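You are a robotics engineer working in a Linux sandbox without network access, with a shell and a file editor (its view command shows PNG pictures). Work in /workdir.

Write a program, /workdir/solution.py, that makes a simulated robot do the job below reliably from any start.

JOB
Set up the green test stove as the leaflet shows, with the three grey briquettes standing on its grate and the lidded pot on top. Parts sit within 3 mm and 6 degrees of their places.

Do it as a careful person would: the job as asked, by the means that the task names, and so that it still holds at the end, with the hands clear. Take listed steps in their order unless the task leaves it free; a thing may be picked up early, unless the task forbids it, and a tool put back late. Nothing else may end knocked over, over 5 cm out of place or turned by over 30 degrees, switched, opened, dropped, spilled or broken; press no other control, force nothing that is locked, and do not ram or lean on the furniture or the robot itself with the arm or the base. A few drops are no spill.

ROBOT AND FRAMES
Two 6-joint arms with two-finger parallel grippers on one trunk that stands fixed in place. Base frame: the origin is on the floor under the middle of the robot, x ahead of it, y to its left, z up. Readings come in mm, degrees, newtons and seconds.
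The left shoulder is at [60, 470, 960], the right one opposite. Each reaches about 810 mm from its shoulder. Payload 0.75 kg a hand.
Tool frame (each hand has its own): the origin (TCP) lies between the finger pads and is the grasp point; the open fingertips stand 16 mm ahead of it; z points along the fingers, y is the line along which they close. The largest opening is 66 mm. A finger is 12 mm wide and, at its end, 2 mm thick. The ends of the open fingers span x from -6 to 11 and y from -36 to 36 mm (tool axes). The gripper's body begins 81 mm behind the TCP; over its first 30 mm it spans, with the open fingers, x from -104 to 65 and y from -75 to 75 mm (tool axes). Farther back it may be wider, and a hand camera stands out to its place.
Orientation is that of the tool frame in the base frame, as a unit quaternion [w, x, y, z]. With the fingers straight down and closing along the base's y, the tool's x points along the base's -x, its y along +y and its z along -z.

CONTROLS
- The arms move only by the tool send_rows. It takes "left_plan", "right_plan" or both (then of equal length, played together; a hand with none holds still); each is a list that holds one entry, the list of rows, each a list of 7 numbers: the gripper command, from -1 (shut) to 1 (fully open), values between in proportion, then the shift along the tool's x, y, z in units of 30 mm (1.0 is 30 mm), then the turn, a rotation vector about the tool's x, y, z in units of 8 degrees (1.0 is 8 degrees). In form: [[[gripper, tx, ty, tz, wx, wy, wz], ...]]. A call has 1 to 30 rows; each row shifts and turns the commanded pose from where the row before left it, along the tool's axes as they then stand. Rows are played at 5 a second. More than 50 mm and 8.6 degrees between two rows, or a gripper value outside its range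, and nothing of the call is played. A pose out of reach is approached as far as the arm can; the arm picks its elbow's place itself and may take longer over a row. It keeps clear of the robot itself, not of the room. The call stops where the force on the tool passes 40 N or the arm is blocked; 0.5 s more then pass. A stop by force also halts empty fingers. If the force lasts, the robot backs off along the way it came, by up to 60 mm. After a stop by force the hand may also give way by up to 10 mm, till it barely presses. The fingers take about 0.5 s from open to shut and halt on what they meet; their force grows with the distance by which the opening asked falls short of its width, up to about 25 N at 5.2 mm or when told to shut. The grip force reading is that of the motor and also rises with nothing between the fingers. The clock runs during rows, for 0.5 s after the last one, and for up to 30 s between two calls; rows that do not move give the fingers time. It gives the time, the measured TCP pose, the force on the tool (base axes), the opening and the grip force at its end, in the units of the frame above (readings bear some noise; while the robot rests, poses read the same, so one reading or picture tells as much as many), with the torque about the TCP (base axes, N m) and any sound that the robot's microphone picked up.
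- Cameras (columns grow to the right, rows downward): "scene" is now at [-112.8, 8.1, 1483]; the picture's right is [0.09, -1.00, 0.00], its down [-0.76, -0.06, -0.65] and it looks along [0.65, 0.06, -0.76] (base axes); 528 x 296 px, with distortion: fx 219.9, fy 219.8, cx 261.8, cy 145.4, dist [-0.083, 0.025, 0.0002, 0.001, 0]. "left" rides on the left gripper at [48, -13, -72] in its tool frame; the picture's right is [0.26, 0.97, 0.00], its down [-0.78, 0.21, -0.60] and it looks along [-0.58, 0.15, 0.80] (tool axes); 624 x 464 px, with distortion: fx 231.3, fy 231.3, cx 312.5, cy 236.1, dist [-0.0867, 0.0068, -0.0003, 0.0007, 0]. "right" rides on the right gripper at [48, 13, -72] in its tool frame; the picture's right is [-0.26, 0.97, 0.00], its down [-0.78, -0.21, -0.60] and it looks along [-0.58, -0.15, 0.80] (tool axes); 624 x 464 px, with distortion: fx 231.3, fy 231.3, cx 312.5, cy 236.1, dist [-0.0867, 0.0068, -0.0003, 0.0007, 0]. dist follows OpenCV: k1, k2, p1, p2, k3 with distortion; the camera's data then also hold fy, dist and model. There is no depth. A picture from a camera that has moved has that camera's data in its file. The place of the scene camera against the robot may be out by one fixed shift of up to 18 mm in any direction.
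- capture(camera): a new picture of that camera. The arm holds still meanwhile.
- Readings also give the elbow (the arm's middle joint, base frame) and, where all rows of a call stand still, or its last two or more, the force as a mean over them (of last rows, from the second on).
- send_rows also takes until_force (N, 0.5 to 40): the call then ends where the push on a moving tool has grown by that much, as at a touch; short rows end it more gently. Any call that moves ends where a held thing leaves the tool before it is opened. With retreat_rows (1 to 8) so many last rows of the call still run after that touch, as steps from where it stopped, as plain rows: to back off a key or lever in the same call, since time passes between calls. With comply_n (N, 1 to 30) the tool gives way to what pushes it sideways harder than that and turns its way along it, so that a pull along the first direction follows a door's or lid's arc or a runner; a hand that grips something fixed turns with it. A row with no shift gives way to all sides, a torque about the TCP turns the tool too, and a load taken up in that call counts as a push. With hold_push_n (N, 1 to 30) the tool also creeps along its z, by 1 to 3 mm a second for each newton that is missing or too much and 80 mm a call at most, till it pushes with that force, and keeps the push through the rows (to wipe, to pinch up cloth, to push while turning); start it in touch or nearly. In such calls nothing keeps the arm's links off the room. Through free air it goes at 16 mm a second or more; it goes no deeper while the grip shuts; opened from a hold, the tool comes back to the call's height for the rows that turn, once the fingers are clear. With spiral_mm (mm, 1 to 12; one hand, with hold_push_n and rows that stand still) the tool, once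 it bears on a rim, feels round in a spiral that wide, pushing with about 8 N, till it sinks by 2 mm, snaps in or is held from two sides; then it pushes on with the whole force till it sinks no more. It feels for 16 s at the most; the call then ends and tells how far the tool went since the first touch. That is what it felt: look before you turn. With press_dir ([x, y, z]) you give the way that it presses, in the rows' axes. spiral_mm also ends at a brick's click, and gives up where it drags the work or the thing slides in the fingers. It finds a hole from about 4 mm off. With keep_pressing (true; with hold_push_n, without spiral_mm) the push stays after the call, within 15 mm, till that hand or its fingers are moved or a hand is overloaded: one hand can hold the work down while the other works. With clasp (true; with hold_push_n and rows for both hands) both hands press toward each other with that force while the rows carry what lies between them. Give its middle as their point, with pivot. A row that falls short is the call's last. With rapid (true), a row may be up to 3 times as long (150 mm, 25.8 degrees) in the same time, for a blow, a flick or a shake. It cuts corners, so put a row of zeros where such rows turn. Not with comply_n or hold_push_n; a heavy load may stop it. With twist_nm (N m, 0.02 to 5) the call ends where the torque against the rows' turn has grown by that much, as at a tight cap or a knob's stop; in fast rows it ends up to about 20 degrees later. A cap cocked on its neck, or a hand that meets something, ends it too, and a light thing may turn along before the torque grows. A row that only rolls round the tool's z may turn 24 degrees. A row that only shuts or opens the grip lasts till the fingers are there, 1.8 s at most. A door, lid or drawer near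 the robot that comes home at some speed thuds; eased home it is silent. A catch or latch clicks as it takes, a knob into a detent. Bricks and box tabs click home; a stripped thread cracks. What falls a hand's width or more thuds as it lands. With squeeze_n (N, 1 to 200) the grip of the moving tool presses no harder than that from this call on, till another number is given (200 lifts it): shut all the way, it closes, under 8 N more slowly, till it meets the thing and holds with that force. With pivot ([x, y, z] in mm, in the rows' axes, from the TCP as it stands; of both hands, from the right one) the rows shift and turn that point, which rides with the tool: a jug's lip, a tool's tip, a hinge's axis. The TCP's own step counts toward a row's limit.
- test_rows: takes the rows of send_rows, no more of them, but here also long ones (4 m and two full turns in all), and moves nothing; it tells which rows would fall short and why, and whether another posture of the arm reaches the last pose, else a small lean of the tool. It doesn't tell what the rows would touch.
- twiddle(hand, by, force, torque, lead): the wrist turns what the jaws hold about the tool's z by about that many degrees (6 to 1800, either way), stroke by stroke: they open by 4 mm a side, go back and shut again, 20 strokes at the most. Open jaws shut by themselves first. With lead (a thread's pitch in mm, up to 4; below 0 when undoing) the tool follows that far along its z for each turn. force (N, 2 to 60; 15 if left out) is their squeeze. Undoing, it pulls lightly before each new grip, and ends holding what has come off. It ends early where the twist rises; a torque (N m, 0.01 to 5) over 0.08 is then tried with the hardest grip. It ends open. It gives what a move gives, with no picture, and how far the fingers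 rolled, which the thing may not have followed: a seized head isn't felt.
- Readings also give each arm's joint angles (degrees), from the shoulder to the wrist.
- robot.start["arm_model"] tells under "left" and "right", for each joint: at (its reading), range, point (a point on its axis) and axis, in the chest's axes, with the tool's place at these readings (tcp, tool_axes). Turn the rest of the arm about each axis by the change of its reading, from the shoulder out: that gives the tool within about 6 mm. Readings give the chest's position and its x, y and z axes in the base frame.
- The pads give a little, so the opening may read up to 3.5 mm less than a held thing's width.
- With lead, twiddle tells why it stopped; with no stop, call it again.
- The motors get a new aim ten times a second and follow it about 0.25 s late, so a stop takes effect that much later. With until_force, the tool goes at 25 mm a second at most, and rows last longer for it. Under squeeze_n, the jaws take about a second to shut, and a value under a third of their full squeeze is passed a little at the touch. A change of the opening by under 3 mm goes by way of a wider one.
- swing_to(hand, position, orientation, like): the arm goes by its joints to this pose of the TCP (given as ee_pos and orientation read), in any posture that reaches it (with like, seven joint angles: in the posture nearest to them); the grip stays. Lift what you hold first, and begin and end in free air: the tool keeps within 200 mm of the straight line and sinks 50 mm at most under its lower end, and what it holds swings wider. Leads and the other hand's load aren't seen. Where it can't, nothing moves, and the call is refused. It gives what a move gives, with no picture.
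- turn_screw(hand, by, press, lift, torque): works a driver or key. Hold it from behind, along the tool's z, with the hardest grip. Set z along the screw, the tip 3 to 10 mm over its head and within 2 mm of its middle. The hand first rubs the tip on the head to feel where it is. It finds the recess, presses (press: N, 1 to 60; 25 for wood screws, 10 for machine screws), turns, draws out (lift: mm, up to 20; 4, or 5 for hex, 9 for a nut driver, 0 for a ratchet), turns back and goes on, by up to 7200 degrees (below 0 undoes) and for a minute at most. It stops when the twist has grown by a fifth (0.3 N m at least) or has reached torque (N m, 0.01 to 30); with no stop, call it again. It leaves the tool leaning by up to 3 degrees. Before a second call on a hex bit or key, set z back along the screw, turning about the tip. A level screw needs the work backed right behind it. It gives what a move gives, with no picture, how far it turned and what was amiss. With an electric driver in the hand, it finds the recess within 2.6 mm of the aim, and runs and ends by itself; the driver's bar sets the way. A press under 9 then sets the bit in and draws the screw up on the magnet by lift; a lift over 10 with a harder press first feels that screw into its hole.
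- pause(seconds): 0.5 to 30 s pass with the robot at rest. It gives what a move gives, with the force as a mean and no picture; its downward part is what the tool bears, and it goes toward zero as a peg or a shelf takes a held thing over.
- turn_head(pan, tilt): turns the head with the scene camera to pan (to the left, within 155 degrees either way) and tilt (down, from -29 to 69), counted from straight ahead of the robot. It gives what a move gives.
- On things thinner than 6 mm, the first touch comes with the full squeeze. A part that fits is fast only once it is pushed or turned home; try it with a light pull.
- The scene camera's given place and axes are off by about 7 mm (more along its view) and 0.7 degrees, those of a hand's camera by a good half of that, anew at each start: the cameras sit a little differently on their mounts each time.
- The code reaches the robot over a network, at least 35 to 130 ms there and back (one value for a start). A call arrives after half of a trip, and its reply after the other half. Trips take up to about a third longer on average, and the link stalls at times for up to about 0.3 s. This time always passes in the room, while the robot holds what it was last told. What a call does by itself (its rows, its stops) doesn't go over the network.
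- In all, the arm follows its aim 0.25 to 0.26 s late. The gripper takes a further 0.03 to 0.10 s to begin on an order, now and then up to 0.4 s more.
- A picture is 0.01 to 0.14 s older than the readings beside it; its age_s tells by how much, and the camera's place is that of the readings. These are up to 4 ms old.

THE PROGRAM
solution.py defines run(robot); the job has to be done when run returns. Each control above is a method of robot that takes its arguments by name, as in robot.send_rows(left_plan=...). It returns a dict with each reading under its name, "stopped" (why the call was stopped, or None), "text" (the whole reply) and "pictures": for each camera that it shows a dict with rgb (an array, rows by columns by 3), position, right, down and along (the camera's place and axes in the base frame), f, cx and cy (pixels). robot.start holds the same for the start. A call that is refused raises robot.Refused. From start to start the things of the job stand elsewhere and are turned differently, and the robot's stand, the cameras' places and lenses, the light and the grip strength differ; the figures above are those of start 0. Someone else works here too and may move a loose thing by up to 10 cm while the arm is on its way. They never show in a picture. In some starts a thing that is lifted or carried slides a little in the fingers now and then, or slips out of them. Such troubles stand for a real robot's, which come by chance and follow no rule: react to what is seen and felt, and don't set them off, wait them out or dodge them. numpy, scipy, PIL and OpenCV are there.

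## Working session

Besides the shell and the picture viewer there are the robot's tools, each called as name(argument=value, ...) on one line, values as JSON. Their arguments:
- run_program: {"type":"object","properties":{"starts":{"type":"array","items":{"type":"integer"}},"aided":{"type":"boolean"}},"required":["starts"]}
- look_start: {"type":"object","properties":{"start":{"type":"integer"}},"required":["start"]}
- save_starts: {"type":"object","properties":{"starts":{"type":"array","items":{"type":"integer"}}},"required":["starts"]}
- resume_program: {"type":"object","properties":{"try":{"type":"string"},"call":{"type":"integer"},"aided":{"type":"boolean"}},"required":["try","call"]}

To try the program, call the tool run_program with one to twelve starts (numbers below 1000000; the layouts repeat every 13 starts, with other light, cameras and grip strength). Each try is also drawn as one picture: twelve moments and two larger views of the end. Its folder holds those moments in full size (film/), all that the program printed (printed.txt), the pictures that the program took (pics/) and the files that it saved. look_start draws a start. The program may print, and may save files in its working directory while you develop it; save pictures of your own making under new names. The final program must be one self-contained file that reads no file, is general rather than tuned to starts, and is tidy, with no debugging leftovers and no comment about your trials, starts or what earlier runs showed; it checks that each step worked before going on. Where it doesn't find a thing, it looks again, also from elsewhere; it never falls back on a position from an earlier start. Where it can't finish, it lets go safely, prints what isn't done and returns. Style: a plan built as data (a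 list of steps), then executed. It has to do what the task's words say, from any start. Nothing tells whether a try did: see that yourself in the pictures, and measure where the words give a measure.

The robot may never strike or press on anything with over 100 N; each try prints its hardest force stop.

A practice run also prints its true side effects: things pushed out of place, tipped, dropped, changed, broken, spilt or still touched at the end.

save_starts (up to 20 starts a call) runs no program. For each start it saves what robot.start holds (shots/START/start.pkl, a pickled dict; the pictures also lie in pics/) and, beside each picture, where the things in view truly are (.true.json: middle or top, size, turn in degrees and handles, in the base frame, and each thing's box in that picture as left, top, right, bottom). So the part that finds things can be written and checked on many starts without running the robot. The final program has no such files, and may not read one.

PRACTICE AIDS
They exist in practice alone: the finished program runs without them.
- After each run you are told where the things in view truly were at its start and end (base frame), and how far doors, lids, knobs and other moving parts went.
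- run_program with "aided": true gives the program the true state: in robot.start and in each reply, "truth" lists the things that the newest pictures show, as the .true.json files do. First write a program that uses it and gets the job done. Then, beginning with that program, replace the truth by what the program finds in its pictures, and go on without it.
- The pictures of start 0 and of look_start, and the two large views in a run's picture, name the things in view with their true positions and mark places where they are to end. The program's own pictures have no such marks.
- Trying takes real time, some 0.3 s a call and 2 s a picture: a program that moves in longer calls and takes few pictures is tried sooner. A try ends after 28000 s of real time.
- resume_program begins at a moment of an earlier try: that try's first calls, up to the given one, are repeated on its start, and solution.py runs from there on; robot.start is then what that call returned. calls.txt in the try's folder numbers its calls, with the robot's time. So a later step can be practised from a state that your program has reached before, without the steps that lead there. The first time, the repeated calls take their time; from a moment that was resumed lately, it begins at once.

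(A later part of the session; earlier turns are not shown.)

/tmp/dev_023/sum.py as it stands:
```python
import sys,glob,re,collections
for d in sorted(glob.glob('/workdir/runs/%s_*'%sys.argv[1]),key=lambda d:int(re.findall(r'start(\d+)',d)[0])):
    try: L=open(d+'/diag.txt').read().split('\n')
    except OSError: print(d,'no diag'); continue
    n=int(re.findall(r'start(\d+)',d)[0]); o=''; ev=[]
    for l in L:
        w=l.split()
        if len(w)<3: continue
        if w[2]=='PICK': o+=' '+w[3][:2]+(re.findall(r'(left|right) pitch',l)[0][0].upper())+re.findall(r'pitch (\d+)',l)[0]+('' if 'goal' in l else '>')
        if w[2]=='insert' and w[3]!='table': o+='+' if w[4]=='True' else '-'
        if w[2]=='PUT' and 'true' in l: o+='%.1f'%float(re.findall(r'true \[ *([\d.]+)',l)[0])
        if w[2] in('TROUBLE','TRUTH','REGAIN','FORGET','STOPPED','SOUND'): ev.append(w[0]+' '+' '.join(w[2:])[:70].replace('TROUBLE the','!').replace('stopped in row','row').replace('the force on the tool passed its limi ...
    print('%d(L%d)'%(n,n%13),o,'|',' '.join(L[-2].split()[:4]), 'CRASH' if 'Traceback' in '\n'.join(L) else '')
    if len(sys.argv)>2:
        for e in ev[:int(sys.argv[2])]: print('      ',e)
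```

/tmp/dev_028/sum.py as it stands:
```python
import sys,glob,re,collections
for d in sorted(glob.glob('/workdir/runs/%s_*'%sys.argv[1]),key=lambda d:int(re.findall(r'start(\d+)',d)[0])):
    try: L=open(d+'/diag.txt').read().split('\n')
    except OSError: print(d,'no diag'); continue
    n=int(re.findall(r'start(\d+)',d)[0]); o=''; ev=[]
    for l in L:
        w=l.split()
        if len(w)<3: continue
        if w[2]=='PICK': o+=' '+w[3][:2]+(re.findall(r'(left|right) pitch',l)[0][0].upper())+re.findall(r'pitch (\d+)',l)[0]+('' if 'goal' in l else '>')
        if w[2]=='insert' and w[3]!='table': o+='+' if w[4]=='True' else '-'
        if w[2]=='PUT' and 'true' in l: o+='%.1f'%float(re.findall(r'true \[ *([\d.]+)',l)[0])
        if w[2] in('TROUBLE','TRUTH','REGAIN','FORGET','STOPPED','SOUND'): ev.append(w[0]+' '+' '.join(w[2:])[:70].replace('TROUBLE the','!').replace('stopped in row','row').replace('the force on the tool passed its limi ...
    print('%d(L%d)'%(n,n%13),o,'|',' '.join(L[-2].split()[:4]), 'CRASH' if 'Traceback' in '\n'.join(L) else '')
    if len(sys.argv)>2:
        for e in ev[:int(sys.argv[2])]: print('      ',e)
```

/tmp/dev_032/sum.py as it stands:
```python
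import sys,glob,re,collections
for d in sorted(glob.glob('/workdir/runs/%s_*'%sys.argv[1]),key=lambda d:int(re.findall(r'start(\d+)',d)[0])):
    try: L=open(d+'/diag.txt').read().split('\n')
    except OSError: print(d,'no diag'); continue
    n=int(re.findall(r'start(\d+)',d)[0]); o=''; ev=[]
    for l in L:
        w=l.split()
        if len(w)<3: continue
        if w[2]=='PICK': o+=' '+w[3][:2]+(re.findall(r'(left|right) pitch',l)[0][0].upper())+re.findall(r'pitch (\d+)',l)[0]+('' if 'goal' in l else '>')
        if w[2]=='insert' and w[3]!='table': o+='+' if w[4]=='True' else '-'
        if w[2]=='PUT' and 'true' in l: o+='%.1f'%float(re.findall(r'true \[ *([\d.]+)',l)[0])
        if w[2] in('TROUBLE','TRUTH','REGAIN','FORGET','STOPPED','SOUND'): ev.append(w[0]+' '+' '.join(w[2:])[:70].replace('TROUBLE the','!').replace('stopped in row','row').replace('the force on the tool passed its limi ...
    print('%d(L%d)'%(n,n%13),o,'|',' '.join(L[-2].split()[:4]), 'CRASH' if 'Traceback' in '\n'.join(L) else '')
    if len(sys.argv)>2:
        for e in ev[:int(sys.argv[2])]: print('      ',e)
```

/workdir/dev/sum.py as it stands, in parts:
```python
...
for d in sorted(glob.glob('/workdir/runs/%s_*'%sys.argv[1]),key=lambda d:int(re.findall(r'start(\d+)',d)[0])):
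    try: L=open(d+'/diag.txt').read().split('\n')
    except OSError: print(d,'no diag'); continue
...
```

run_program(starts=[78,79,80,81,82,83,84,85,86,87,88,89], aided=true)

```text
start 78: the program ran to its end; ended at 1499 s after 838 calls; force stops 1, the hardest at 40 N; side effects: none; picture: runs/037_start78/film.png
truly, at the start (base frame, mm): silver ash pan middle [356.0, -276.0, 764.0], turned -71.0 degrees; black grate middle [460.0, 277.0, 774.0], turned -84.0 degrees; grey test briquette middle [315.0, -77.0, 783.0], turned -48.0 degrees; grey test briquette middle [488.0, -237.0, 783.0], turned -95.0 degrees; grey test briquette middle [478.0, -309.0, 783.0], turned -4.0 degrees; clay fire ring middle [480.0, -114.0, 787.0], turned -103.0 degrees; black pot rest middle [350.0, 305.0, 770.0], turned -124.0 degrees; black pot rest middle [286.0, 317.0, 770.0], turned -10.0 degrees; black pot rest middle [313.0, 144.0, 770.0], turned 102.0 degrees; silver test pot middle [638.0, 344.0, 780.0], turned 84.0 degrees; silver pot lid middle [653.0, -114.0, 768.0], turned -86.0 degrees; green stove body middle [450.0, 100.0, 785.0], turned -45.0 degrees; pink serving spoon middle [647.0, 37.0, 757.0], turned 166.0 degrees
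truly, at the end (base frame, mm): silver ash pan middle [431.0, 83.0, 770.0], turned -45.0 degrees; black grate middle [451.0, 100.0, 824.0], turned 36.0 degrees; grey test briquette middle [444.0, 128.0, 839.0], turned -49.0 degrees; grey test briquette middle [430.0, 80.0, 839.0], turned -172.0 degrees; clay fire ring middle [451.0, 100.0, 849.0], turned -45.0 degrees; black pot rest middle [392.0, 116.0, 885.0], turned 166.0 degrees; black pot rest middle [466.0, 47.0, 885.0], turned 105.0 degrees; black pot rest middle [493.0, 141.0, 885.0], turned -135.0 degrees; silver test pot middle [450.0, 102.0, 935.0], turned -45.0 degrees; silver pot lid middle [449.0, 103.0, 977.0], turned 52.0 degrees; stove leaflet middle [424.0, 565.0, 883.0], turned -90.0 degrees
slide the ash pan into the door: the briquette slipped out
lay the grate in its recess: the grate slipped out
stand the first briquette on the grate: the briquette slipped out
stand the first briquette on the grate: the briquette slipped out
set the fire ring on the keys: the ring slipped out
set the first pot rest in its notch: the rest slipped out
set the pot on the rests: the pot slipped out

start 79: the program ran to its end; ended at 443 s after 151 calls; force stops 0; side effects: none; picture: runs/037_start79/film.png
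truly, at the start (base frame, mm): silver ash pan middle [348.0, -209.0, 764.0], turned -10.0 degrees; black grate middle [461.0, 280.0, 774.0], turned -93.0 degrees; grey test briquette middle [468.0, -232.0, 783.0], turned -107.0 degrees; grey test briquette middle [322.0, -74.0, 783.0], turned 137.0 degrees; grey test briquette middle [480.0, -294.0, 783.0], turned -17.0 degrees; clay fire ring middle [476.0, -92.0, 787.0], turned -89.0 degrees; black pot rest middle [346.0, 279.0, 770.0], turned -142.0 degrees; black pot rest middle [286.0, 275.0, 770.0], turned -52.0 degrees; black pot rest middle [300.0, 163.0, 770.0], turned 26.0 degrees; silver test pot middle [622.0, 289.0, 780.0], turned 5.0 degrees; silver pot lid middle [627.0, -99.0, 768.0], turned -97.0 degrees; green stove body middle [450.0, 100.0, 785.0], turned -45.0 degrees; pink serving spoon middle [647.0, 37.0, 757.0], turned 166.0 degrees
truly, at the end (base frame, mm): silver ash pan middle [339.0, -123.0, 780.0], turned -7.0 degrees; black grate middle [461.0, 280.0, 774.0], turned -93.0 degrees; grey test briquette middle [468.0, -232.0, 783.0], turned -107.0 degrees; grey test briquette middle [378.0, -70.0, 768.0], turned 44.0 degrees; grey test briquette middle [480.0, -294.0, 783.0], turned -17.0 degrees; clay fire ring middle [477.0, -92.0, 787.0], turned -89.0 degrees; black pot rest middle [346.0, 279.0, 770.0], turned -142.0 degrees; black pot rest middle [286.0, 275.0, 770.0], turned -52.0 degrees; black pot rest middle [300.0, 163.0, 770.0], turned 26.0 degrees; silver test pot middle [622.0, 289.0, 780.0], turned 5.0 degrees; silver pot lid middle [627.0, -99.0, 768.0], turned -97.0 degrees; stove leaflet middle [424.0, 565.0, 883.0], turned -90.0 degrees
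slide the ash pan into the door: the briquette slipped out
slide the ash pan into the door: the pan slipped out
slide the ash pan into the door: not found: pan
slide the ash pan into the door: not found: pan
slide the ash pan into the door: not found: pan
slide the ash pan into the door: not found: pan
slide the ash pan into the door: not found: pan
slide the ash pan into the door: not found: pan
slide the ash pan into the door: not found: pan
slide the ash pan into the door: not found: pan
slide the ash pan into the door: not found: pan
slide the ash pan into the door: not found: pan
slide the ash pan into the door: not found: pan
slide the ash pan into the door: not found: pan
slide the ash pan into the door: not found: pan
slide the ash pan into the door: not found: pan
could not slide the ash pan into the door
not done: slide the ash pan into the door
not done: lay the grate in its recess
not done: stand the first briquette on the grate
not done: stand the second briquette on the grate
not done: stand the third briquette on the grate
not done: set the fire ring on the keys
not done: set the first pot rest in its notch
not done: set the second pot rest in its notch
not done: set the third pot rest in its notch
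not done: set the pot on the rests
not done: put the lid on the pot

start 80: the program ran to its end; ended at 1429 s after 824 calls; force stops 0; side effects: st lid on the floor; picture: runs/037_start80/film.png
truly, at the start (base frame, mm): silver ash pan middle [382.0, -223.0, 764.0], turned -91.0 degrees; black grate middle [469.0, 274.0, 774.0], turned -88.0 degrees; grey test briquette middle [433.0, -295.0, 783.0], turned 79.0 degrees; grey test briquette middle [323.0, -111.0, 783.0], turned -13.0 degrees; grey test briquette middle [494.0, -200.0, 783.0], turned -90.0 degrees; clay fire ring middle [432.0, -94.0, 787.0], turned -94.0 degrees; black pot rest middle [300.0, -13.0, 770.0], turned 59.0 degrees; black pot rest middle [333.0, 304.0, 770.0], turned 13.0 degrees; black pot rest middle [284.0, 375.0, 770.0], turned -139.0 degrees; silver test pot middle [630.0, 293.0, 780.0], turned -78.0 degrees; silver pot lid middle [614.0, -126.0, 768.0], turned -137.0 degrees; green stove body middle [450.0, 100.0, 785.0], turned -45.0 degrees; pink serving spoon middle [647.0, 38.0, 757.0], turned 166.0 degrees
truly, at the end (base frame, mm): silver ash pan middle [432.0, 83.0, 770.0], turned -45.0 degrees; grey test briquette middle [431.0, 81.0, 839.0], turned -165.0 degrees; clay fire ring middle [449.0, 100.0, 849.0], turned -45.0 degrees; black pot rest middle [492.0, 143.0, 885.0], turned 44.0 degrees; black pot rest middle [391.0, 115.0, 885.0], turned -15.0 degrees; black pot rest middle [465.0, 43.0, 885.0], turned 105.0 degrees; silver test pot middle [450.0, 101.0, 935.0], turned 135.0 degrees; stove leaflet middle [423.0, 565.0, 883.0], turned -90.0 degrees
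stand the third briquette on the grate: the briquette slipped out
set the first pot rest in its notch: the rest slipped out
set the first pot rest in its notch: the rest slipped out
put the lid on the pot: the lid slipped out
put the lid on the pot: the jaws shut to 0.0 mm on the lid
put the lid on the pot: the jaws shut to 0.0 mm on the lid
put the lid on the pot: the jaws shut to 0.0 mm on the lid
put the lid on the pot: the jaws shut to 0.0 mm on the lid
put the lid on the pot: the jaws shut to 0.0 mm on the lid
put the lid on the pot: the lid is not where it was
put the lid on the pot: the lid is not where it was
put the lid on the pot: the jaws shut to 0.0 mm on the lid
put the lid on the pot: the lid is not where it was
put the lid on the pot: the lid is not where it was
put the lid on the pot: the lid is not where it was
put the lid on the pot: the jaws shut to 0.0 mm on the lid
put the lid on the pot: the lid is not where it was
put the lid on the pot: the lid is not where it was
could not put the lid on the pot
not done: put the lid on the pot

start 81: the program ran to its end; ended at 1637 s after 719 calls; force stops 0; side effects: none; picture: runs/037_start81/film.png
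truly, at the start (base frame, mm): silver ash pan middle [280.0, -233.0, 764.0], turned 8.0 degrees; black grate middle [387.0, 275.0, 774.0], turned -96.0 degrees; grey test briquette middle [363.0, -231.0, 783.0], turned 91.0 degrees; grey test briquette middle [441.0, -189.0, 783.0], turned -95.0 degrees; grey test briquette middle [465.0, -260.0, 783.0], turned 40.0 degrees; clay fire ring middle [420.0, -90.0, 787.0], turned -90.0 degrees; black pot rest middle [257.0, 37.0, 770.0], turned -177.0 degrees; black pot rest middle [280.0, 286.0, 770.0], turned -85.0 degrees; black pot rest middle [281.0, -61.0, 770.0], turned -1.0 degrees; silver test pot middle [566.0, 283.0, 780.0], turned 2.0 degrees; silver pot lid middle [600.0, -97.0, 768.0], turned 174.0 degrees; green stove body middle [400.0, 100.0, 785.0], turned -45.0 degrees; pink serving spoon middle [597.0, 37.0, 757.0], turned 166.0 degrees
truly, at the end (base frame, mm): silver ash pan middle [380.0, 81.0, 770.0], turned -45.0 degrees; black grate middle [401.0, 99.0, 824.0], turned -67.0 degrees; grey test briquette middle [441.0, -189.0, 783.0], turned -95.0 degrees; grey test briquette middle [428.0, 93.0, 839.0], turned -7.0 degrees; clay fire ring middle [420.0, -90.0, 787.0], turned -90.0 degrees; black pot rest middle [257.0, 37.0, 770.0], turned -177.0 degrees; black pot rest middle [280.0, 286.0, 770.0], turned -85.0 degrees; black pot rest middle [278.0, -119.0, 770.0], turned 0.0 degrees; silver test pot middle [566.0, 283.0, 780.0], turned 2.0 degrees; silver pot lid middle [600.0, -97.0, 768.0], turned 174.0 degrees; stove leaflet middle [374.0, 565.0, 883.0], turned -90.0 degrees
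slide the ash pan into the door: the pan slipped out
lay the grate in its recess: the grate slipped out
lay the grate in its recess: the grate slipped out
lay the grate in its recess: the grate is not where it was
stand the first briquette on the grate: the briquette slipped out
stand the second briquette on the grate: the briquette slipped out
stand the second briquette on the grate: the jaws shut to 0.0 mm on the briquette
stand the second briquette on the grate: the jaws shut to 0.0 mm on the briquette
stand the second briquette on the grate: the jaws shut to 0.0 mm on the briquette
stand the second briquette on the grate: the jaws shut to 0.0 mm on the briquette
stand the second briquette on the grate: the jaws shut to 0.0 mm on the briquette
stand the second briquette on the grate: the jaws shut to 0.0 mm on the briquette
stand the second briquette on the grate: the briquette is not where it was
stand the second briquette on the grate: the jaws shut to 0.0 mm on the briquette
stand the second briquette on the grate: the jaws shut to 0.0 mm on the briquette
stand the second briquette on the grate: the jaws shut to 0.0 mm on the briquette
stand the second briquette on the grate: the jaws shut to 0.0 mm on the briquette
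stand the second briquette on the grate: the jaws shut to 0.0 mm on the briquette
stand the second briquette on the grate: the jaws shut to 0.0 mm on the briquette
stand the second briquette on the grate: the jaws shut to 0.0 mm on the briquette
stand the second briquette on the grate: the briquette is not where it was
could not stand the second briquette on the grate
not done: stand the second briquette on the grate
not done: stand the third briquette on the grate
not done: set the fire ring on the keys
not done: set the first pot rest in its notch
not done: set the second pot rest in its notch
not done: set the third pot rest in its notch
not done: set the pot on the rests
not done: put the lid on the pot

start 82: the program ran to its end; ended at 2259 s after 957 calls; force stops 0; side effects: st rest on the floor; st rest on the floor; picture: runs/037_start82/film.png
truly, at the start (base frame, mm): silver ash pan middle [384.0, -299.0, 764.0], turned 178.0 degrees; black grate middle [533.0, 225.0, 774.0], turned -94.0 degrees; grey test briquette middle [472.0, -263.0, 783.0], turned -77.0 degrees; grey test briquette middle [575.0, -261.0, 783.0], turned -83.0 degrees; grey test briquette middle [539.0, -326.0, 783.0], turned -106.0 degrees; clay fire ring middle [533.0, -157.0, 787.0], turned 88.0 degrees; black pot rest middle [352.0, 7.0, 770.0], turned 97.0 degrees; black pot rest middle [359.0, 170.0, 770.0], turned -53.0 degrees; black pot rest middle [418.0, 193.0, 770.0], turned 55.0 degrees; silver test pot middle [741.0, 145.0, 780.0], turned -39.0 degrees; silver pot lid middle [688.0, -268.0, 768.0], turned -173.0 degrees; green stove body middle [500.0, 50.0, 785.0], turned -45.0 degrees; pink serving spoon middle [697.0, -13.0, 757.0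], turned 166.0 degrees
truly, at the end (base frame, mm): silver ash pan middle [481.0, 34.0, 770.0], turned -45.0 degrees; black grate middle [501.0, 50.0, 824.0], turned -164.0 degrees; grey test briquette middle [479.0, 30.0, 839.0], turned -162.0 degrees; grey test briquette middle [495.0, 78.0, 839.0], turned -104.0 degrees; grey test briquette middle [528.0, 43.0, 839.0], turned -175.0 degrees; clay fire ring middle [501.0, 51.0, 849.0], turned 75.0 degrees; black pot rest middle [-243.0, -445.0, 20.0], turned 111.0 degrees; black pot rest middle [543.0, 94.0, 885.0], turned -136.0 degrees; silver test pot middle [741.0, 145.0, 780.0], turned -39.0 degrees; silver pot lid middle [688.0, -268.0, 768.0], turned -173.0 degrees; stove leaflet middle [474.0, 515.0, 883.0], turned -90.0 degrees
stand the second briquette on the grate: the briquette slipped out
stand the second briquette on the grate: the briquette slipped out
stand the second briquette on the grate: the briquette slipped out
stand the second briquette on the grate: the briquette slipped out
set the fire ring on the keys: the rest slipped out
set the fire ring on the keys: the rest is not where it was
set the fire ring on the keys: the rest lies otherwise than planned for
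set the fire ring on the keys: the rest slipped out
set the fire ring on the keys: the ring slipped out
set the first pot rest in its notch: the rest is not where it was
set the first pot rest in its notch: the rest slipped out
set the second pot rest in its notch: the rest slipped out
set the second pot rest in its notch: the rest is not where it was
set the second pot rest in its notch: the rest is not where it was
set the second pot rest in its notch: the rest is not where it was
set the second pot rest in its notch: no way was found to move the rest
set the second pot rest in its notch: no way was found to move the rest
set the second pot rest in its notch: no way was found to move the rest
set the second pot rest in its notch: no way was found to move the rest
set the second pot rest in its notch: no way was found to move the rest
set the second pot rest in its notch: no way was found to move the rest
set the second pot rest in its notch: no way was found to move the rest
set the second pot rest in its notch: no way was found to move the rest
set the second pot rest in its notch: no way was found to move the rest
set the second pot rest in its notch: no way was found to move the rest
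set the second pot rest in its notch: no way was found to move the rest
set the second pot rest in its notch: no way was found to move the rest
could not set the second pot rest in its notch
not done: set the second pot rest in its notch
not done: set the third pot rest in its notch
not done: set the pot on the rests
not done: put the lid on the pot

start 83: the program ran to its end; ended at 1448 s after 753 calls; force stops 0; side effects: none; picture: runs/037_start83/film.png
truly, at the start (base frame, mm): silver ash pan middle [359.0, -182.0, 764.0], turned -16.0 degrees; black grate middle [459.0, 281.0, 774.0], turned -94.0 degrees; grey test briquette middle [395.0, -52.0, 783.0], turned -147.0 degrees; grey test briquette middle [381.0, -308.0, 783.0], turned -38.0 degrees; grey test briquette middle [501.0, -243.0, 783.0], turned -130.0 degrees; clay fire ring middle [501.0, -96.0, 787.0], turned -89.0 degrees; black pot rest middle [366.0, 283.0, 770.0], turned 34.0 degrees; black pot rest middle [288.0, 269.0, 770.0], turned -139.0 degrees; black pot rest middle [305.0, 93.0, 770.0], turned -175.0 degrees; silver test pot middle [611.0, 291.0, 780.0], turned -93.0 degrees; silver pot lid middle [634.0, -250.0, 768.0], turned -87.0 degrees; green stove body middle [450.0, 100.0, 785.0], turned -45.0 degrees; pink serving spoon middle [647.0, 37.0, 757.0], turned 166.0 degrees
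truly, at the end (base frame, mm): silver ash pan middle [432.0, 83.0, 770.0], turned -45.0 degrees; black grate middle [451.0, 100.0, 824.0], turned 87.0 degrees; grey test briquette middle [431.0, 82.0, 839.0], turned -105.0 degrees; grey test briquette middle [441.0, 129.0, 839.0], turned -138.0 degrees; clay fire ring middle [451.0, 100.0, 849.0], turned -44.0 degrees; black pot rest middle [466.0, 41.0, 885.0], turned -75.0 degrees; black pot rest middle [392.0, 115.0, 885.0], turned -14.0 degrees; black pot rest middle [492.0, 141.0, 885.0], turned -134.0 degrees; silver test pot middle [451.0, 100.0, 935.0], turned 135.0 degrees; silver pot lid middle [451.0, 98.0, 976.0], turned -2.0 degrees; stove leaflet middle [424.0, 565.0, 883.0], turned -90.0 degrees
slide the ash pan into the door: the briquette slipped out
slide the ash pan into the door: the pan is not where it was
stand the first briquette on the grate: the briquette is not where it was
stand the second briquette on the grate: the briquette slipped out
stand the second briquette on the grate: the briquette slipped out
set the third pot rest in its notch: the rest slipped out

start 84: the program ran to its end; ended at 770 s after 367 calls; force stops 0; side effects: none; picture: runs/037_start84/film.png
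truly, at the start (base frame, mm): silver ash pan middle [286.0, -118.0, 764.0], turned 13.0 degrees; black grate middle [418.0, 322.0, 774.0], turned -96.0 degrees; grey test briquette middle [335.0, -237.0, 783.0], turned 113.0 degrees; grey test briquette middle [439.0, -153.0, 783.0], turned -101.0 degrees; grey test briquette middle [422.0, -210.0, 783.0], turned 168.0 degrees; clay fire ring middle [420.0, -40.0, 787.0], turned -90.0 degrees; black pot rest middle [265.0, 285.0, 770.0], turned -164.0 degrees; black pot rest middle [241.0, 198.0, 770.0], turned -34.0 degrees; black pot rest middle [254.0, 110.0, 770.0], turned -58.0 degrees; silver test pot middle [590.0, 296.0, 780.0], turned -89.0 degrees; silver pot lid middle [581.0, -67.0, 768.0], turned -97.0 degrees; green stove body middle [400.0, 150.0, 785.0], turned -45.0 degrees; pink serving spoon middle [597.0, 87.0, 757.0], turned 166.0 degrees
truly, at the end (base frame, mm): silver ash pan middle [382.0, 133.0, 770.0], turned -45.0 degrees; black grate middle [401.0, 149.0, 824.0], turned -53.0 degrees; grey test briquette middle [381.0, 130.0, 839.0], turned -143.0 degrees; grey test briquette middle [347.0, 54.0, 767.0], turned -31.0 degrees; grey test briquette middle [427.0, 142.0, 839.0], turned -42.0 degrees; clay fire ring middle [420.0, -40.0, 787.0], turned -90.0 degrees; black pot rest middle [265.0, 285.0, 770.0], turned -164.0 degrees; black pot rest middle [241.0, 198.0, 770.0], turned -34.0 degrees; black pot rest middle [254.0, 110.0, 770.0], turned -58.0 degrees; silver test pot middle [590.0, 296.0, 780.0], turned -89.0 degrees; silver pot lid middle [581.0, -67.0, 768.0], turned -97.0 degrees; stove leaflet middle [399.0, 613.0, 883.0], turned -89.0 degrees
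slide the ash pan into the door: the pan slipped out
stand the first briquette on the grate: the briquette slipped out
stand the first briquette on the grate: the briquette slipped out
stand the third briquette on the grate: no way was found to move the briquette
stand the third briquette on the grate: no way was found to move the briquette
stand the third briquette on the grate: no way was found to move the briquette
stand the third briquette on the grate: no way was found to move the briquette
stand the third briquette on the grate: no way was found to move the briquette
stand the third briquette on the grate: no way was found to move the briquette
stand the third briquette on the grate: no way was found to move the briquette
stand the third briquette on the grate: no way was found to move the briquette
stand the third briquette on the grate: no way was found to move the briquette
stand the third briquette on the grate: no way was found to move the briquette
stand the third briquette on the grate: no way was found to move the briquette
stand the third briquette on the grate: no way was found to move the briquette
stand the third briquette on the grate: no way was found to move the briquette
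stand the third briquette on the grate: no way was found to move the briquette
stand the third briquette on the grate: no way was found to move the briquette
stand the third briquette on the grate: no way was found to move the briquette
could not stand the third briquette on the grate
not done: stand the third briquette on the grate
not done: set the fire ring on the keys
not done: set the first pot rest in its notch
not done: set the second pot rest in its notch
not done: set the third pot rest in its notch
not done: set the pot on the rests
not done: put the lid on the pot

start 85: the program ran to its end; ended at 801 s after 382 calls; force stops 0; side effects: none; picture: runs/037_start85/film.png
truly, at the start (base frame, mm): silver ash pan middle [342.0, -214.0, 764.0], turned -8.0 degrees; black grate middle [481.0, 282.0, 774.0], turned -86.0 degrees; grey test briquette middle [430.0, -217.0, 783.0], turned 13.0 degrees; grey test briquette middle [362.0, -47.0, 783.0], turned 25.0 degrees; grey test briquette middle [510.0, -292.0, 783.0], turned 115.0 degrees; clay fire ring middle [470.0, -90.0, 787.0], turned -90.0 degrees; black pot rest middle [309.0, 291.0, 770.0], turned 1.0 degrees; black pot rest middle [382.0, 263.0, 770.0], turned 166.0 degrees; black pot rest middle [290.0, 188.0, 770.0], turned 79.0 degrees; silver test pot middle [686.0, 189.0, 780.0], turned -96.0 degrees; silver pot lid middle [632.0, -233.0, 768.0], turned -1.0 degrees; green stove body middle [450.0, 100.0, 785.0], turned -45.0 degrees; pink serving spoon middle [647.0, 37.0, 757.0], turned 166.0 degrees
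truly, at the end (base frame, mm): silver ash pan middle [432.0, 82.0, 770.0], turned -46.0 degrees; black grate middle [451.0, 99.0, 824.0], turned -155.0 degrees; grey test briquette middle [366.0, 9.0, 783.0], turned 8.0 degrees; grey test briquette middle [475.0, 94.0, 839.0], turned -148.0 degrees; grey test briquette middle [430.0, 80.0, 839.0], turned 51.0 degrees; clay fire ring middle [470.0, -90.0, 787.0], turned -90.0 degrees; black pot rest middle [309.0, 291.0, 770.0], turned 1.0 degrees; black pot rest middle [382.0, 263.0, 770.0], turned 166.0 degrees; black pot rest middle [290.0, 188.0, 770.0], turned 79.0 degrees; silver test pot middle [686.0, 189.0, 780.0], turned -96.0 degrees; silver pot lid middle [632.0, -233.0, 768.0], turned -1.0 degrees; stove leaflet middle [424.0, 565.0, 883.0], turned -90.0 degrees
slide the ash pan into the door: the briquette slipped out
slide the ash pan into the door: the pan slipped out
stand the third briquette on the grate: the briquette slipped out
stand the third briquette on the grate: the briquette slipped out
stand the third briquette on the grate: no way was found to move the briquette
stand the third briquette on the grate: no way was found to move the briquette
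stand the third briquette on the grate: no way was found to move the briquette
stand the third briquette on the grate: no way was found to move the briquette
stand the third briquette on the grate: no way was found to move the briquette
stand the third briquette on the grate: no way was found to move the briquette
stand the third briquette on the grate: no way was found to move the briquette
stand the third briquette on the grate: no way was found to move the briquette
stand the third briquette on the grate: no way was found to move the briquette
stand the third briquette on the grate: no way was found to move the briquette
stand the third briquette on the grate: no way was found to move the briquette
stand the third briquette on the grate: no way was found to move the briquette
stand the third briquette on the grate: no way was found to move the briquette
stand the third briquette on the grate: no way was found to move the briquette
could not stand the third briquette on the grate
not done: stand the third briquette on the grate
not done: set the fire ring on the keys
not done: set the first pot rest in its notch
not done: set the second pot rest in its notch
not done: set the third pot rest in its notch
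not done: set the pot on the rests
not done: put the lid on the pot

start 86: the program ran to its end; ended at 1905 s after 982 calls; force stops 2, the hardest at 40 N; side effects: none; picture: runs/037_start86/film.png
truly, at the start (base frame, mm): silver ash pan middle [391.0, -185.0, 764.0], turned -68.0 degrees; black grate middle [551.0, 325.0, 774.0], turned -100.0 degrees; grey test briquette middle [343.0, -73.0, 783.0], turned -93.0 degrees; grey test briquette middle [413.0, -45.0, 783.0], turned 172.0 degrees; grey test briquette middle [521.0, -171.0, 783.0], turned 77.0 degrees; clay fire ring middle [516.0, -43.0, 787.0], turned -93.0 degrees; black pot rest middle [356.0, 50.0, 770.0], turned -16.0 degrees; black pot rest middle [344.0, 165.0, 770.0], turned 14.0 degrees; black pot rest middle [395.0, 287.0, 770.0], turned -165.0 degrees; silver test pot middle [738.0, 248.0, 780.0], turned 173.0 degrees; silver pot lid middle [660.0, -93.0, 768.0], turned -91.0 degrees; green stove body middle [500.0, 150.0, 785.0], turned -45.0 degrees; pink serving spoon middle [697.0, 87.0, 757.0], turned 166.0 degrees
truly, at the end (base frame, mm): silver ash pan middle [484.0, 131.0, 770.0], turned -45.0 degrees; grey test briquette middle [526.0, 143.0, 839.0], turned -48.0 degrees; grey test briquette middle [479.0, 131.0, 839.0], turned -114.0 degrees; grey test briquette middle [493.0, 177.0, 839.0], turned 34.0 degrees; clay fire ring middle [501.0, 149.0, 849.0], turned -45.0 degrees; black pot rest middle [543.0, 193.0, 885.0], turned 44.0 degrees; black pot rest middle [559.0, 253.0, 758.0], turned -180.0 degrees; black pot rest middle [418.0, 311.0, 758.0], turned -150.0 degrees; silver test pot middle [738.0, 248.0, 780.0], turned 173.0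 degrees; silver pot lid middle [660.0, -93.0, 768.0], turned -91.0 degrees; stove leaflet middle [487.0, 612.0, 883.0], turned -90.0 degrees
stand the second briquette on the grate: the briquette slipped out
set the first pot rest in its notch: the rest slipped out
set the first pot rest in its notch: the rest slipped out
set the first pot rest in its notch: the rest is not where it was
set the first pot rest in its notch: the ring is not where it was
set the first pot rest in its notch: the rest does not go in
set the first pot rest in its notch: the rest does not go in
set the first pot rest in its notch: the rest slipped out
set the first pot rest in its notch: the rest slipped out
set the first pot rest in its notch: the rest is not where it was
set the first pot rest in its notch: the rest is not where it was
set the first pot rest in its notch: the rest is not where it was
could not set the first pot rest in its notch
not done: set the first pot rest in its notch
not done: set the second pot rest in its notch
not done: set the third pot rest in its notch
not done: set the pot on the rests
not done: put the lid on the pot

start 87: the program ran to its end; ended at 1721 s after 630 calls; force stops 0; side effects: st rest on the floor; picture: runs/037_start87/film.png
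truly, at the start (base frame, mm): silver ash pan middle [312.0, -143.0, 764.0], turned -179.0 degrees; black grate middle [449.0, 283.0, 774.0], turned -86.0 degrees; grey test briquette middle [487.0, -225.0, 783.0], turned -12.0 degrees; grey test briquette middle [450.0, -288.0, 783.0], turned 61.0 degrees; grey test briquette middle [305.0, -272.0, 783.0], turned 70.0 degrees; clay fire ring middle [503.0, -116.0, 787.0], turned -97.0 degrees; black pot rest middle [308.0, 129.0, 770.0], turned -175.0 degrees; black pot rest middle [307.0, -35.0, 770.0], turned -12.0 degrees; black pot rest middle [316.0, 270.0, 770.0], turned -61.0 degrees; silver test pot middle [710.0, 174.0, 780.0], turned -7.0 degrees; silver pot lid middle [653.0, -165.0, 768.0], turned -87.0 degrees; green stove body middle [450.0, 100.0, 785.0], turned -45.0 degrees; pink serving spoon middle [647.0, 37.0, 757.0], turned 166.0 degrees
truly, at the end (base frame, mm): silver ash pan middle [431.0, 83.0, 770.0], turned -45.0 degrees; black grate middle [451.0, 100.0, 824.0], turned -153.0 degrees; grey test briquette middle [476.0, 93.0, 839.0], turned -5.0 degrees; grey test briquette middle [429.0, 81.0, 839.0], turned 29.0 degrees; grey test briquette middle [442.0, 127.0, 839.0], turned 114.0 degrees; clay fire ring middle [450.0, 100.0, 849.0], turned -44.0 degrees; black pot rest middle [492.0, 141.0, 885.0], turned -134.0 degrees; black pot rest middle [391.0, 114.0, 885.0], turned -15.0 degrees; silver test pot middle [710.0, 174.0, 780.0], turned -7.0 degrees; silver pot lid middle [653.0, -165.0, 768.0], turned -87.0 degrees; stove leaflet middle [424.0, 565.0, 883.0], turned -90.0 degrees
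slide the ash pan into the door: the rest slipped out
stand the first briquette on the grate: the briquette slipped out
stand the second briquette on the grate: the rest is not where it was
stand the second briquette on the grate: the briquette slipped out
stand the third briquette on the grate: the briquette slipped out
set the fire ring on the keys: the rest is not where it was
set the first pot rest in its notch: the rest slipped out
set the first pot rest in its notch: the rest slipped out
set the third pot rest in its notch: not found: rest
set the third pot rest in its notch: not found: rest
set the third pot rest in its notch: not found: rest
set the third pot rest in its notch: not found: rest
set the third pot rest in its notch: not found: rest
set the third pot rest in its notch: not found: rest
set the third pot rest in its notch: not found: rest
set the third pot rest in its notch: not found: rest
set the third pot rest in its notch: not found: rest
set the third pot rest in its notch: not found: rest
set the third pot rest in its notch: not found: rest
set the third pot rest in its notch: not found: rest
set the third pot rest in its notch: not found: rest
set the third pot rest in its notch: not found: rest
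set the third pot rest in its notch: not found: rest
set the third pot rest in its notch: not found: rest
could not set the third pot rest in its notch
not done: set the third pot rest in its notch
not done: set the pot on the rests
not done: put the lid on the pot

start 88: the program ran to its end; ended at 1146 s after 433 calls; force stops 0; side effects: none; picture: runs/037_start88/film.png
truly, at the start (base frame, mm): silver ash pan middle [349.0, -223.0, 764.0], turned -177.0 degrees; black grate middle [456.0, 271.0, 774.0], turned -84.0 degrees; grey test briquette middle [456.0, -256.0, 783.0], turned 153.0 degrees; grey test briquette middle [526.0, -309.0, 783.0], turned -148.0 degrees; grey test briquette middle [365.0, -86.0, 783.0], turned -60.0 degrees; clay fire ring middle [477.0, -131.0, 787.0], turned -93.0 degrees; black pot rest middle [306.0, 293.0, 770.0], turned 19.0 degrees; black pot rest middle [300.0, 187.0, 770.0], turned -100.0 degrees; black pot rest middle [351.0, 287.0, 770.0], turned 94.0 degrees; silver test pot middle [696.0, 191.0, 780.0], turned -86.0 degrees; silver pot lid middle [647.0, -158.0, 768.0], turned -85.0 degrees; green stove body middle [450.0, 100.0, 785.0], turned -45.0 degrees; pink serving spoon middle [647.0, 38.0, 757.0], turned 166.0 degrees
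truly, at the end (base frame, mm): silver ash pan middle [432.0, 82.0, 770.0], turned -45.0 degrees; black grate middle [451.0, 99.0, 824.0], turned -168.0 degrees; grey test briquette middle [430.0, 80.0, 839.0], turned -124.0 degrees; grey test briquette middle [476.0, 94.0, 839.0], turned -69.0 degrees; clay fire ring middle [477.0, -131.0, 787.0], turned -93.0 degrees; black pot rest middle [306.0, 293.0, 770.0], turned 19.0 degrees; black pot rest middle [300.0, 187.0, 770.0], turned -100.0 degrees; black pot rest middle [351.0, 287.0, 770.0], turned 94.0 degrees; silver test pot middle [696.0, 191.0, 780.0], turned -86.0 degrees; silver pot lid middle [647.0, -158.0, 768.0], turned -85.0 degrees; stove leaflet middle [436.0, 560.0, 883.0], turned -88.0 degrees
slide the ash pan into the door: the briquette slipped out
slide the ash pan into the door: the briquette slipped out
stand the first briquette on the grate: the briquette is not where it was
stand the first briquette on the grate: the briquette slipped out
stand the first briquette on the grate: the briquette slipped out
stand the second briquette on the grate: the briquette slipped out
stand the third briquette on the grate: not found: briquette
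stand the third briquette on the grate: not found: briquette
stand the third briquette on the grate: not found: briquette
stand the third briquette on the grate: not found: briquette
stand the third briquette on the grate: not found: briquette
stand the third briquette on the grate: not found: briquette
stand the third briquette on the grate: not found: briquette
stand the third briquette on the grate: not found: briquette
stand the third briquette on the grate: not found: briquette
stand the third briquette on the grate: not found: briquette
stand the third briquette on the grate: not found: briquette
stand the third briquette on the grate: not found: briquette
stand the third briquette on the grate: not found: briquette
stand the third briquette on the grate: not found: briquette
stand the third briquette on the grate: not found: briquette
stand the third briquette on the grate: not found: briquette
could not stand the third briquette on the grate
not done: stand the third briquette on the grate
not done: set the fire ring on the keys
not done: set the first pot rest in its notch
not done: set the second pot rest in its notch
not done: set the third pot rest in its notch
not done: set the pot on the rests
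not done: put the lid on the pot

start 89: the program ran to its end; ended at 806 s after 328 calls; force stops 0; side effects: none; picture: runs/037_start89/film.png
truly, at the start (base frame, mm): silver ash pan middle [303.0, -267.0, 764.0], turned 4.0 degrees; black grate middle [391.0, 222.0, 774.0], turned -90.0 degrees; grey test briquette middle [458.0, -261.0, 783.0], turned 104.0 degrees; grey test briquette middle [470.0, -340.0, 783.0], turned -136.0 degrees; grey test briquette middle [387.0, -332.0, 783.0], turned 173.0 degrees; clay fire ring middle [423.0, -149.0, 787.0], turned -90.0 degrees; black pot rest middle [287.0, 217.0, 770.0], turned 18.0 degrees; black pot rest middle [258.0, 142.0, 770.0], turned -92.0 degrees; black pot rest middle [246.0, 76.0, 770.0], turned -82.0 degrees; silver test pot middle [660.0, 148.0, 780.0], turned -6.0 degrees; silver pot lid middle [595.0, -146.0, 768.0], turned -99.0 degrees; green stove body middle [400.0, 50.0, 785.0], turned -45.0 degrees; pink serving spoon middle [597.0, -12.0, 757.0], turned 166.0 degrees
truly, at the end (base frame, mm): silver ash pan middle [381.0, 33.0, 770.0], turned -45.0 degrees; black grate middle [400.0, 50.0, 824.0], turned 170.0 degrees; grey test briquette middle [332.0, -104.0, 768.0], turned -151.0 degrees; grey test briquette middle [427.0, 44.0, 839.0], turned 150.0 degrees; grey test briquette middle [380.0, 30.0, 839.0], turned -109.0 degrees; clay fire ring middle [423.0, -149.0, 787.0], turned -90.0 degrees; black pot rest middle [287.0, 217.0, 770.0], turned 18.0 degrees; black pot rest middle [258.0, 142.0, 770.0], turned -92.0 degrees; black pot rest middle [246.0, 76.0, 770.0], turned -82.0 degrees; silver test pot middle [660.0, 148.0, 780.0], turned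 -6.0 degrees; silver pot lid middle [595.0, -146.0, 768.0], turned -99.0 degrees; stove leaflet middle [370.0, 514.0, 883.0], turned -89.0 degrees
stand the third briquette on the grate: the briquette slipped out
stand the third briquette on the grate: no way was found to move the ring
stand the third briquette on the grate: no way was found to move the ring
stand the third briquette on the grate: no way was found to move the ring
stand the third briquette on the grate: no way was found to move the ring
stand the third briquette on the grate: no way was found to move the ring
stand the third briquette on the grate: no way was found to move the ring
stand the third briquette on the grate: no way was found to move the ring
stand the third briquette on the grate: no way was found to move the ring
stand the third briquette on the grate: no way was found to move the ring
stand the third briquette on the grate: no way was found to move the ring
stand the third briquette on the grate: no way was found to move the ring
stand the third briquette on the grate: no way was found to move the ring
stand the third briquette on the grate: no way was found to move the ring
could not stand the third briquette on the grate
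not done: stand the third briquette on the grate
not done: set the fire ring on the keys
not done: set the first pot rest in its notch
not done: set the second pot rest in its notch
not done: set the third pot rest in its notch
not done: set the pot on the rests
not done: put the lid on the pot
```

```bash
cd /workdir; python3 dev/sum.py 037 0 | cut -c1-330; grep -c DROP runs/037_*/diag.txt | tr '\n' ' ' | sed 's/runs\/037_start//g; s/\/diag.txt//g'
```

```text
78(L0)  brR0>D!rf brR0> paR10-+s!2.1 grL10D!rf grL20+1.0 brR0>D!rf brR0> brL10D!rf brL10+2.0 brR40+0.3 brL40+1.6 riR0>D!rf riR0> riL0+1.4 reL20D!rf reL20+1.9r reL20+0.8 reL30--+0.8 poL30+2.0 poL10D!r poL10+1.0 liR40> liL20+0.8 | 838 1499 END 2548 
79(L1)  brR20>D!rft paR18D!rft!!!!!!!!!!!!!!! | 151 443 END 607 
80(L2)  brR0> reR10> paR18+0.8 grL10+1.4 brR50+1.2 brR40+1.1 brR0> brL10D!rf brL10+1.2 riR0> riL10+0.0 reL10D!rf reL20D!rf reL0+1.0 reL20+0.9 reL20+1.4 poL10+1.0 liR30> liL10D!rt liL20!r liL20!r liL20!r liL20!r liL20!r liL30!r liL30!r liL20!r liL20!r liL30!r liL40!r liL40!r liL30!r liL40!! | 824 1429 END 2387 
81(L3)  reR0> paR15D!rf paR15+2.7 grL10D!rf grL20D!rf grL20! grL0+1.4 brR40D!rf brR40+1.0 brR30D!rt brL0!r brL0!r brL0!r brL10!r brL0!r brL20!r brL20!r brL10!r brL20!r brL20!r brL10!r brR30!r brL10!r brR30!r brL30!! | 719 1637 END 2601 
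82(L4)  paR18-+1.5 grL30+1.0 brR50+1.0 brR40D!rf brR40D!rf brR40D!rf brR40D!rf brR40+1.2 brR20> brL20+3.0 brL20+3.2 brL20+2.4 reL10>D!rf riR0>f! reL10>! reR10> reR0>!srft riR0> riR0> riL30D!rf riR0> riL30---+1.4 reL30f! reL30D!rf reL30++0.8r reL10D!rft reR30>f! reR40>!rf reR30>!rf!!!!!!!!!!!!! | 957 2259 END 5042 
83(L5)  brR0>D!rf paR10> paR18f! paR18+0.8 grL20+1.0f! brL30+2.2 brL20+0.3 brR40D!rf brR40D!rf brR40+2.0 brR0> brL20+2.6 riR0> riL55> riL0+1.0 reL20+1.9 reL0+0.7 reL30D!rft reL75+1.9 poL10+1.4 poL10+1.0 liR50+1.7 | 753 1448 END 2473 
84(L6)  paR5> paR18D!rf paR20+0.8 grL10+1.4 brR0> brL0D!rf brL0D!rt brR0> brL0+0.8 brR40+0.8!!!!!!!!!!!!!!!!! | 367 770 END 1621 
85(L7)  brR10>D!rft brL60>t paR18D!rf paR20+0.5 grL20+1.4 brL10+t2.4 brR40+2.9 brL10+0.3 brR0>D!rf brL10D!r!!!!!!!!!!!!!!! | 382 801 END 1508 
86(L8)  brR0> reL0> brR20> paR30s!+2.1r grL10+1.0 brL30+1.1 brR10>D!rf brR30> brL10+1.4 brR10> brL10+0.3 riR35> riL0+1.4 reL20D!rf reL20D!rt reL20!rf reL20--!r---s!--!r reL30-----!r reL30D!rft reL40s!rf reL20--! reL20-! reL20-!tf! | 982 1905 END 3286 
87(L9)  reR10>D!rft paR18+1.5 grL20+1.0 brR0> brL10D!r brL20+1.1 brR40f! brR40D!rff brR40+1.4 brR0>D!rf brR0> brL10+0.8 riR0> riL0f!+1.0 reL20D!rf reL10D!rf reL30+2.4r reL0+0.7!!!!!!!!!!!!!!!!! | 630 1721 END 3086 
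88(L10)  brR0>D!rf brR20>D!rft paR18+0.5 grL10-+1.4f! brR0>D!rf brR0> brL10D!rf brL10+1.6 brL30D!rf brL30+0.3!!!!!!!!!!!!!!!!! | 433 1146 END 2086 
89(L11)  paR10+1.5 grL10+0.0 brR30+1.2 brR20+0.3 brR0> brL10D!rft brR90>tf!!!!!!!!!!!!!! | 328 806 END 1629 
78:7 79:2 80:4 81:5 82:8 83:4 84:3 85:4 86:4 87:6 88:5 89:1 
```

```bash
cd /workdir && python3 dev/audit.py 037 | head -12; f() { awk -v a=$2 -v b=$3 '$1>=a && $1<=b' runs/037_start$1/diag.txt | grep -v "jaws\|weight\|  aim\|STOPPED\|again$" | cut -c1-${4:-150}; }; grep -n "DROP" runs/037_start{79,80,81,84,85,88,89}/diag.txt | sed 's/runs\/037_start//; s/\/diag.txt:[0-9]*://' | tr -s ' ' | tr '\n' ';'; echo; f 79 30 100
```

```text
037 78 pa2.0 gr1.0 br2.0 br0.3 br1.6 ri1.0 re1.7 re0.5 re5.4!z-6t20 po2.0 li3.2!
037 79 pa-- gr-- br-- br-- br-- ri-- re-- re-- re-- po-- li--
037 80 pa2.2 gr1.4 br1.2 br1.1 br1.2 ri1.0 re0.8 re0.9 re1.5 po1.0 li--
037 81 pa1.1 gr1.4 br1.0 br-- br-- ri-- re-- re-- re-- po-- li--
037 82 pa3.0! gr1.0 br1.0 br1.2 br2.4 ri1.4 re1.3 re-- re-- po-- li--
037 83 pa2.2 gr1.0 br0.3 br2.0 br2.6 ri1.0 re1.9 re0.7 re0.8 po1.0 li2.2
037 84 pa2.2 gr1.4 br0.8 br0.8 br-- ri-- re-- re-- re-- po-- li--
037 85 pa1.3 gr1.4 br2.4t180 br0.3 br-- ri-- re-- re-- re-- po-- li--
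037 86 pa3.0! gr1.0 br1.1 br1.4 br0.3 ri1.4 re0.4 re-- re-- po-- li--
037 87 pa2.0 gr1.0 br1.1 br1.4 br0.8 ri0.0 re1.9 re1.8 re-- po-- li--
037 88 pa1.3 gr1.4 br1.6 br0.3 br-- ri-- re-- re-- re-- po-- li--
037 89 pa2.0 gr0.0 br1.2 br0.3 br-- ri-- re-- re-- re-- po-- li--
79 37 113 DROP briquette;79 60 152 DROP pan;80 276 525 DROP briquette;80 391 710 DROP rest;80 412 751 DROP rest;80 615 1094 DROP lid;81 59 126 DROP pan;81 125 266 DROP grate;81 146 303 DROP grate;81 228 444 DROP briquette;81 299 576 DROP briquette;84 62 131 DROP pan;84 198 396 DROP briquette;84 222 436 DROP briquette;85 40 120 DROP briquette;85 98 233 DROP pan;85 340 665 DROP briquette;85 367 717 DROP briquette;88 38 115 DROP briquette;88 63 160 DROP briquette;88 253 673 DROP briquette;88 306 811 DROP briquette;88 378 996 DROP briquette;89 234 464 DROP briquette;
  35  113   look right st88 ri72 pa73 br95
  37  113 DROP briquette
  37  113 TROUBLE the briquette slipped out
  40  121 REGAIN briquette [332.1 -74.  750. ]
  40  121 FORGET briquette [332.1 -74.  750. ] 0.95 223
  44  126 TRUTH grey test briquette [377.0, -74.0, 767.0] 46.0 tilt 90
  44  126   look right st91 ri90 pa90 br89 br91 re100
  44  126   found br(529,-324,139,lying) missing ()
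  44  126 PICK pan [ 359.7 -208.9  750.1] right pitch 18 w 13 cost 1.7 to goal
  46  133   look right st89 ri80 li94 po92 re85 re80
  50  140   look right st88 ri89 pa71 br93 br91 br29!
  52  143   look right st81 ri85 pa83 br77 br87 br29!
  56  149   look right st56 ri65 pa79 br88 br65 br48
  58  152   look right st84 PA61 li82 br91 br91 br25! | slid [-0. -0. -0.  0. -0.  0.] tilt 0.2 true 0
  60  152 DROP pan
  60  152 TROUBLE the pan slipped out
  63  161 REGAIN pan [364.8 -38.1 750. ]
  63  161 FORGET pan [364.8 -38.1 750. ] 0.61 84
  67  167 TRUTH silver ash pan [339.0, -123.0, 780.0] -7.0 tilt 19
  67  167 TRUTH grey test briquette [378.0, -70.0, 768.0] 44.0 tilt 90
  67  167   look right st86 ri87 li100 gr93 br88 br77 br88
  71  178   look scene st86 le79 ri74 li89 po88 gr97 br100 br96 re91 re88 re90 br88
  73  181   look scene st84 le86 ri75 li91 po90 gr100 br97 br100 re93 re90 re90 br32!
  75  184   look scene st79 le82 ri77 li92 po88 gr100 br100 br95 re87 re86 re90 br68
  77  187   look scene st84 le80 ri70 li91 po92 gr97 br100 br100 re91 re90 re93 br62
  80  197   look left st81 ri91 li92 po74 gr78 pa36!
  85  214   look right st83 ri87 po92 gr85 re76 re80 re81 pa34!
  90  231   look left st82 le100 ri95 li88 po71 gr85 pa19!
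  94  246   look right ri90 br93 br92 br58
  97  260   look left st88 le68 po89 gr90 re99 re84 re95
```

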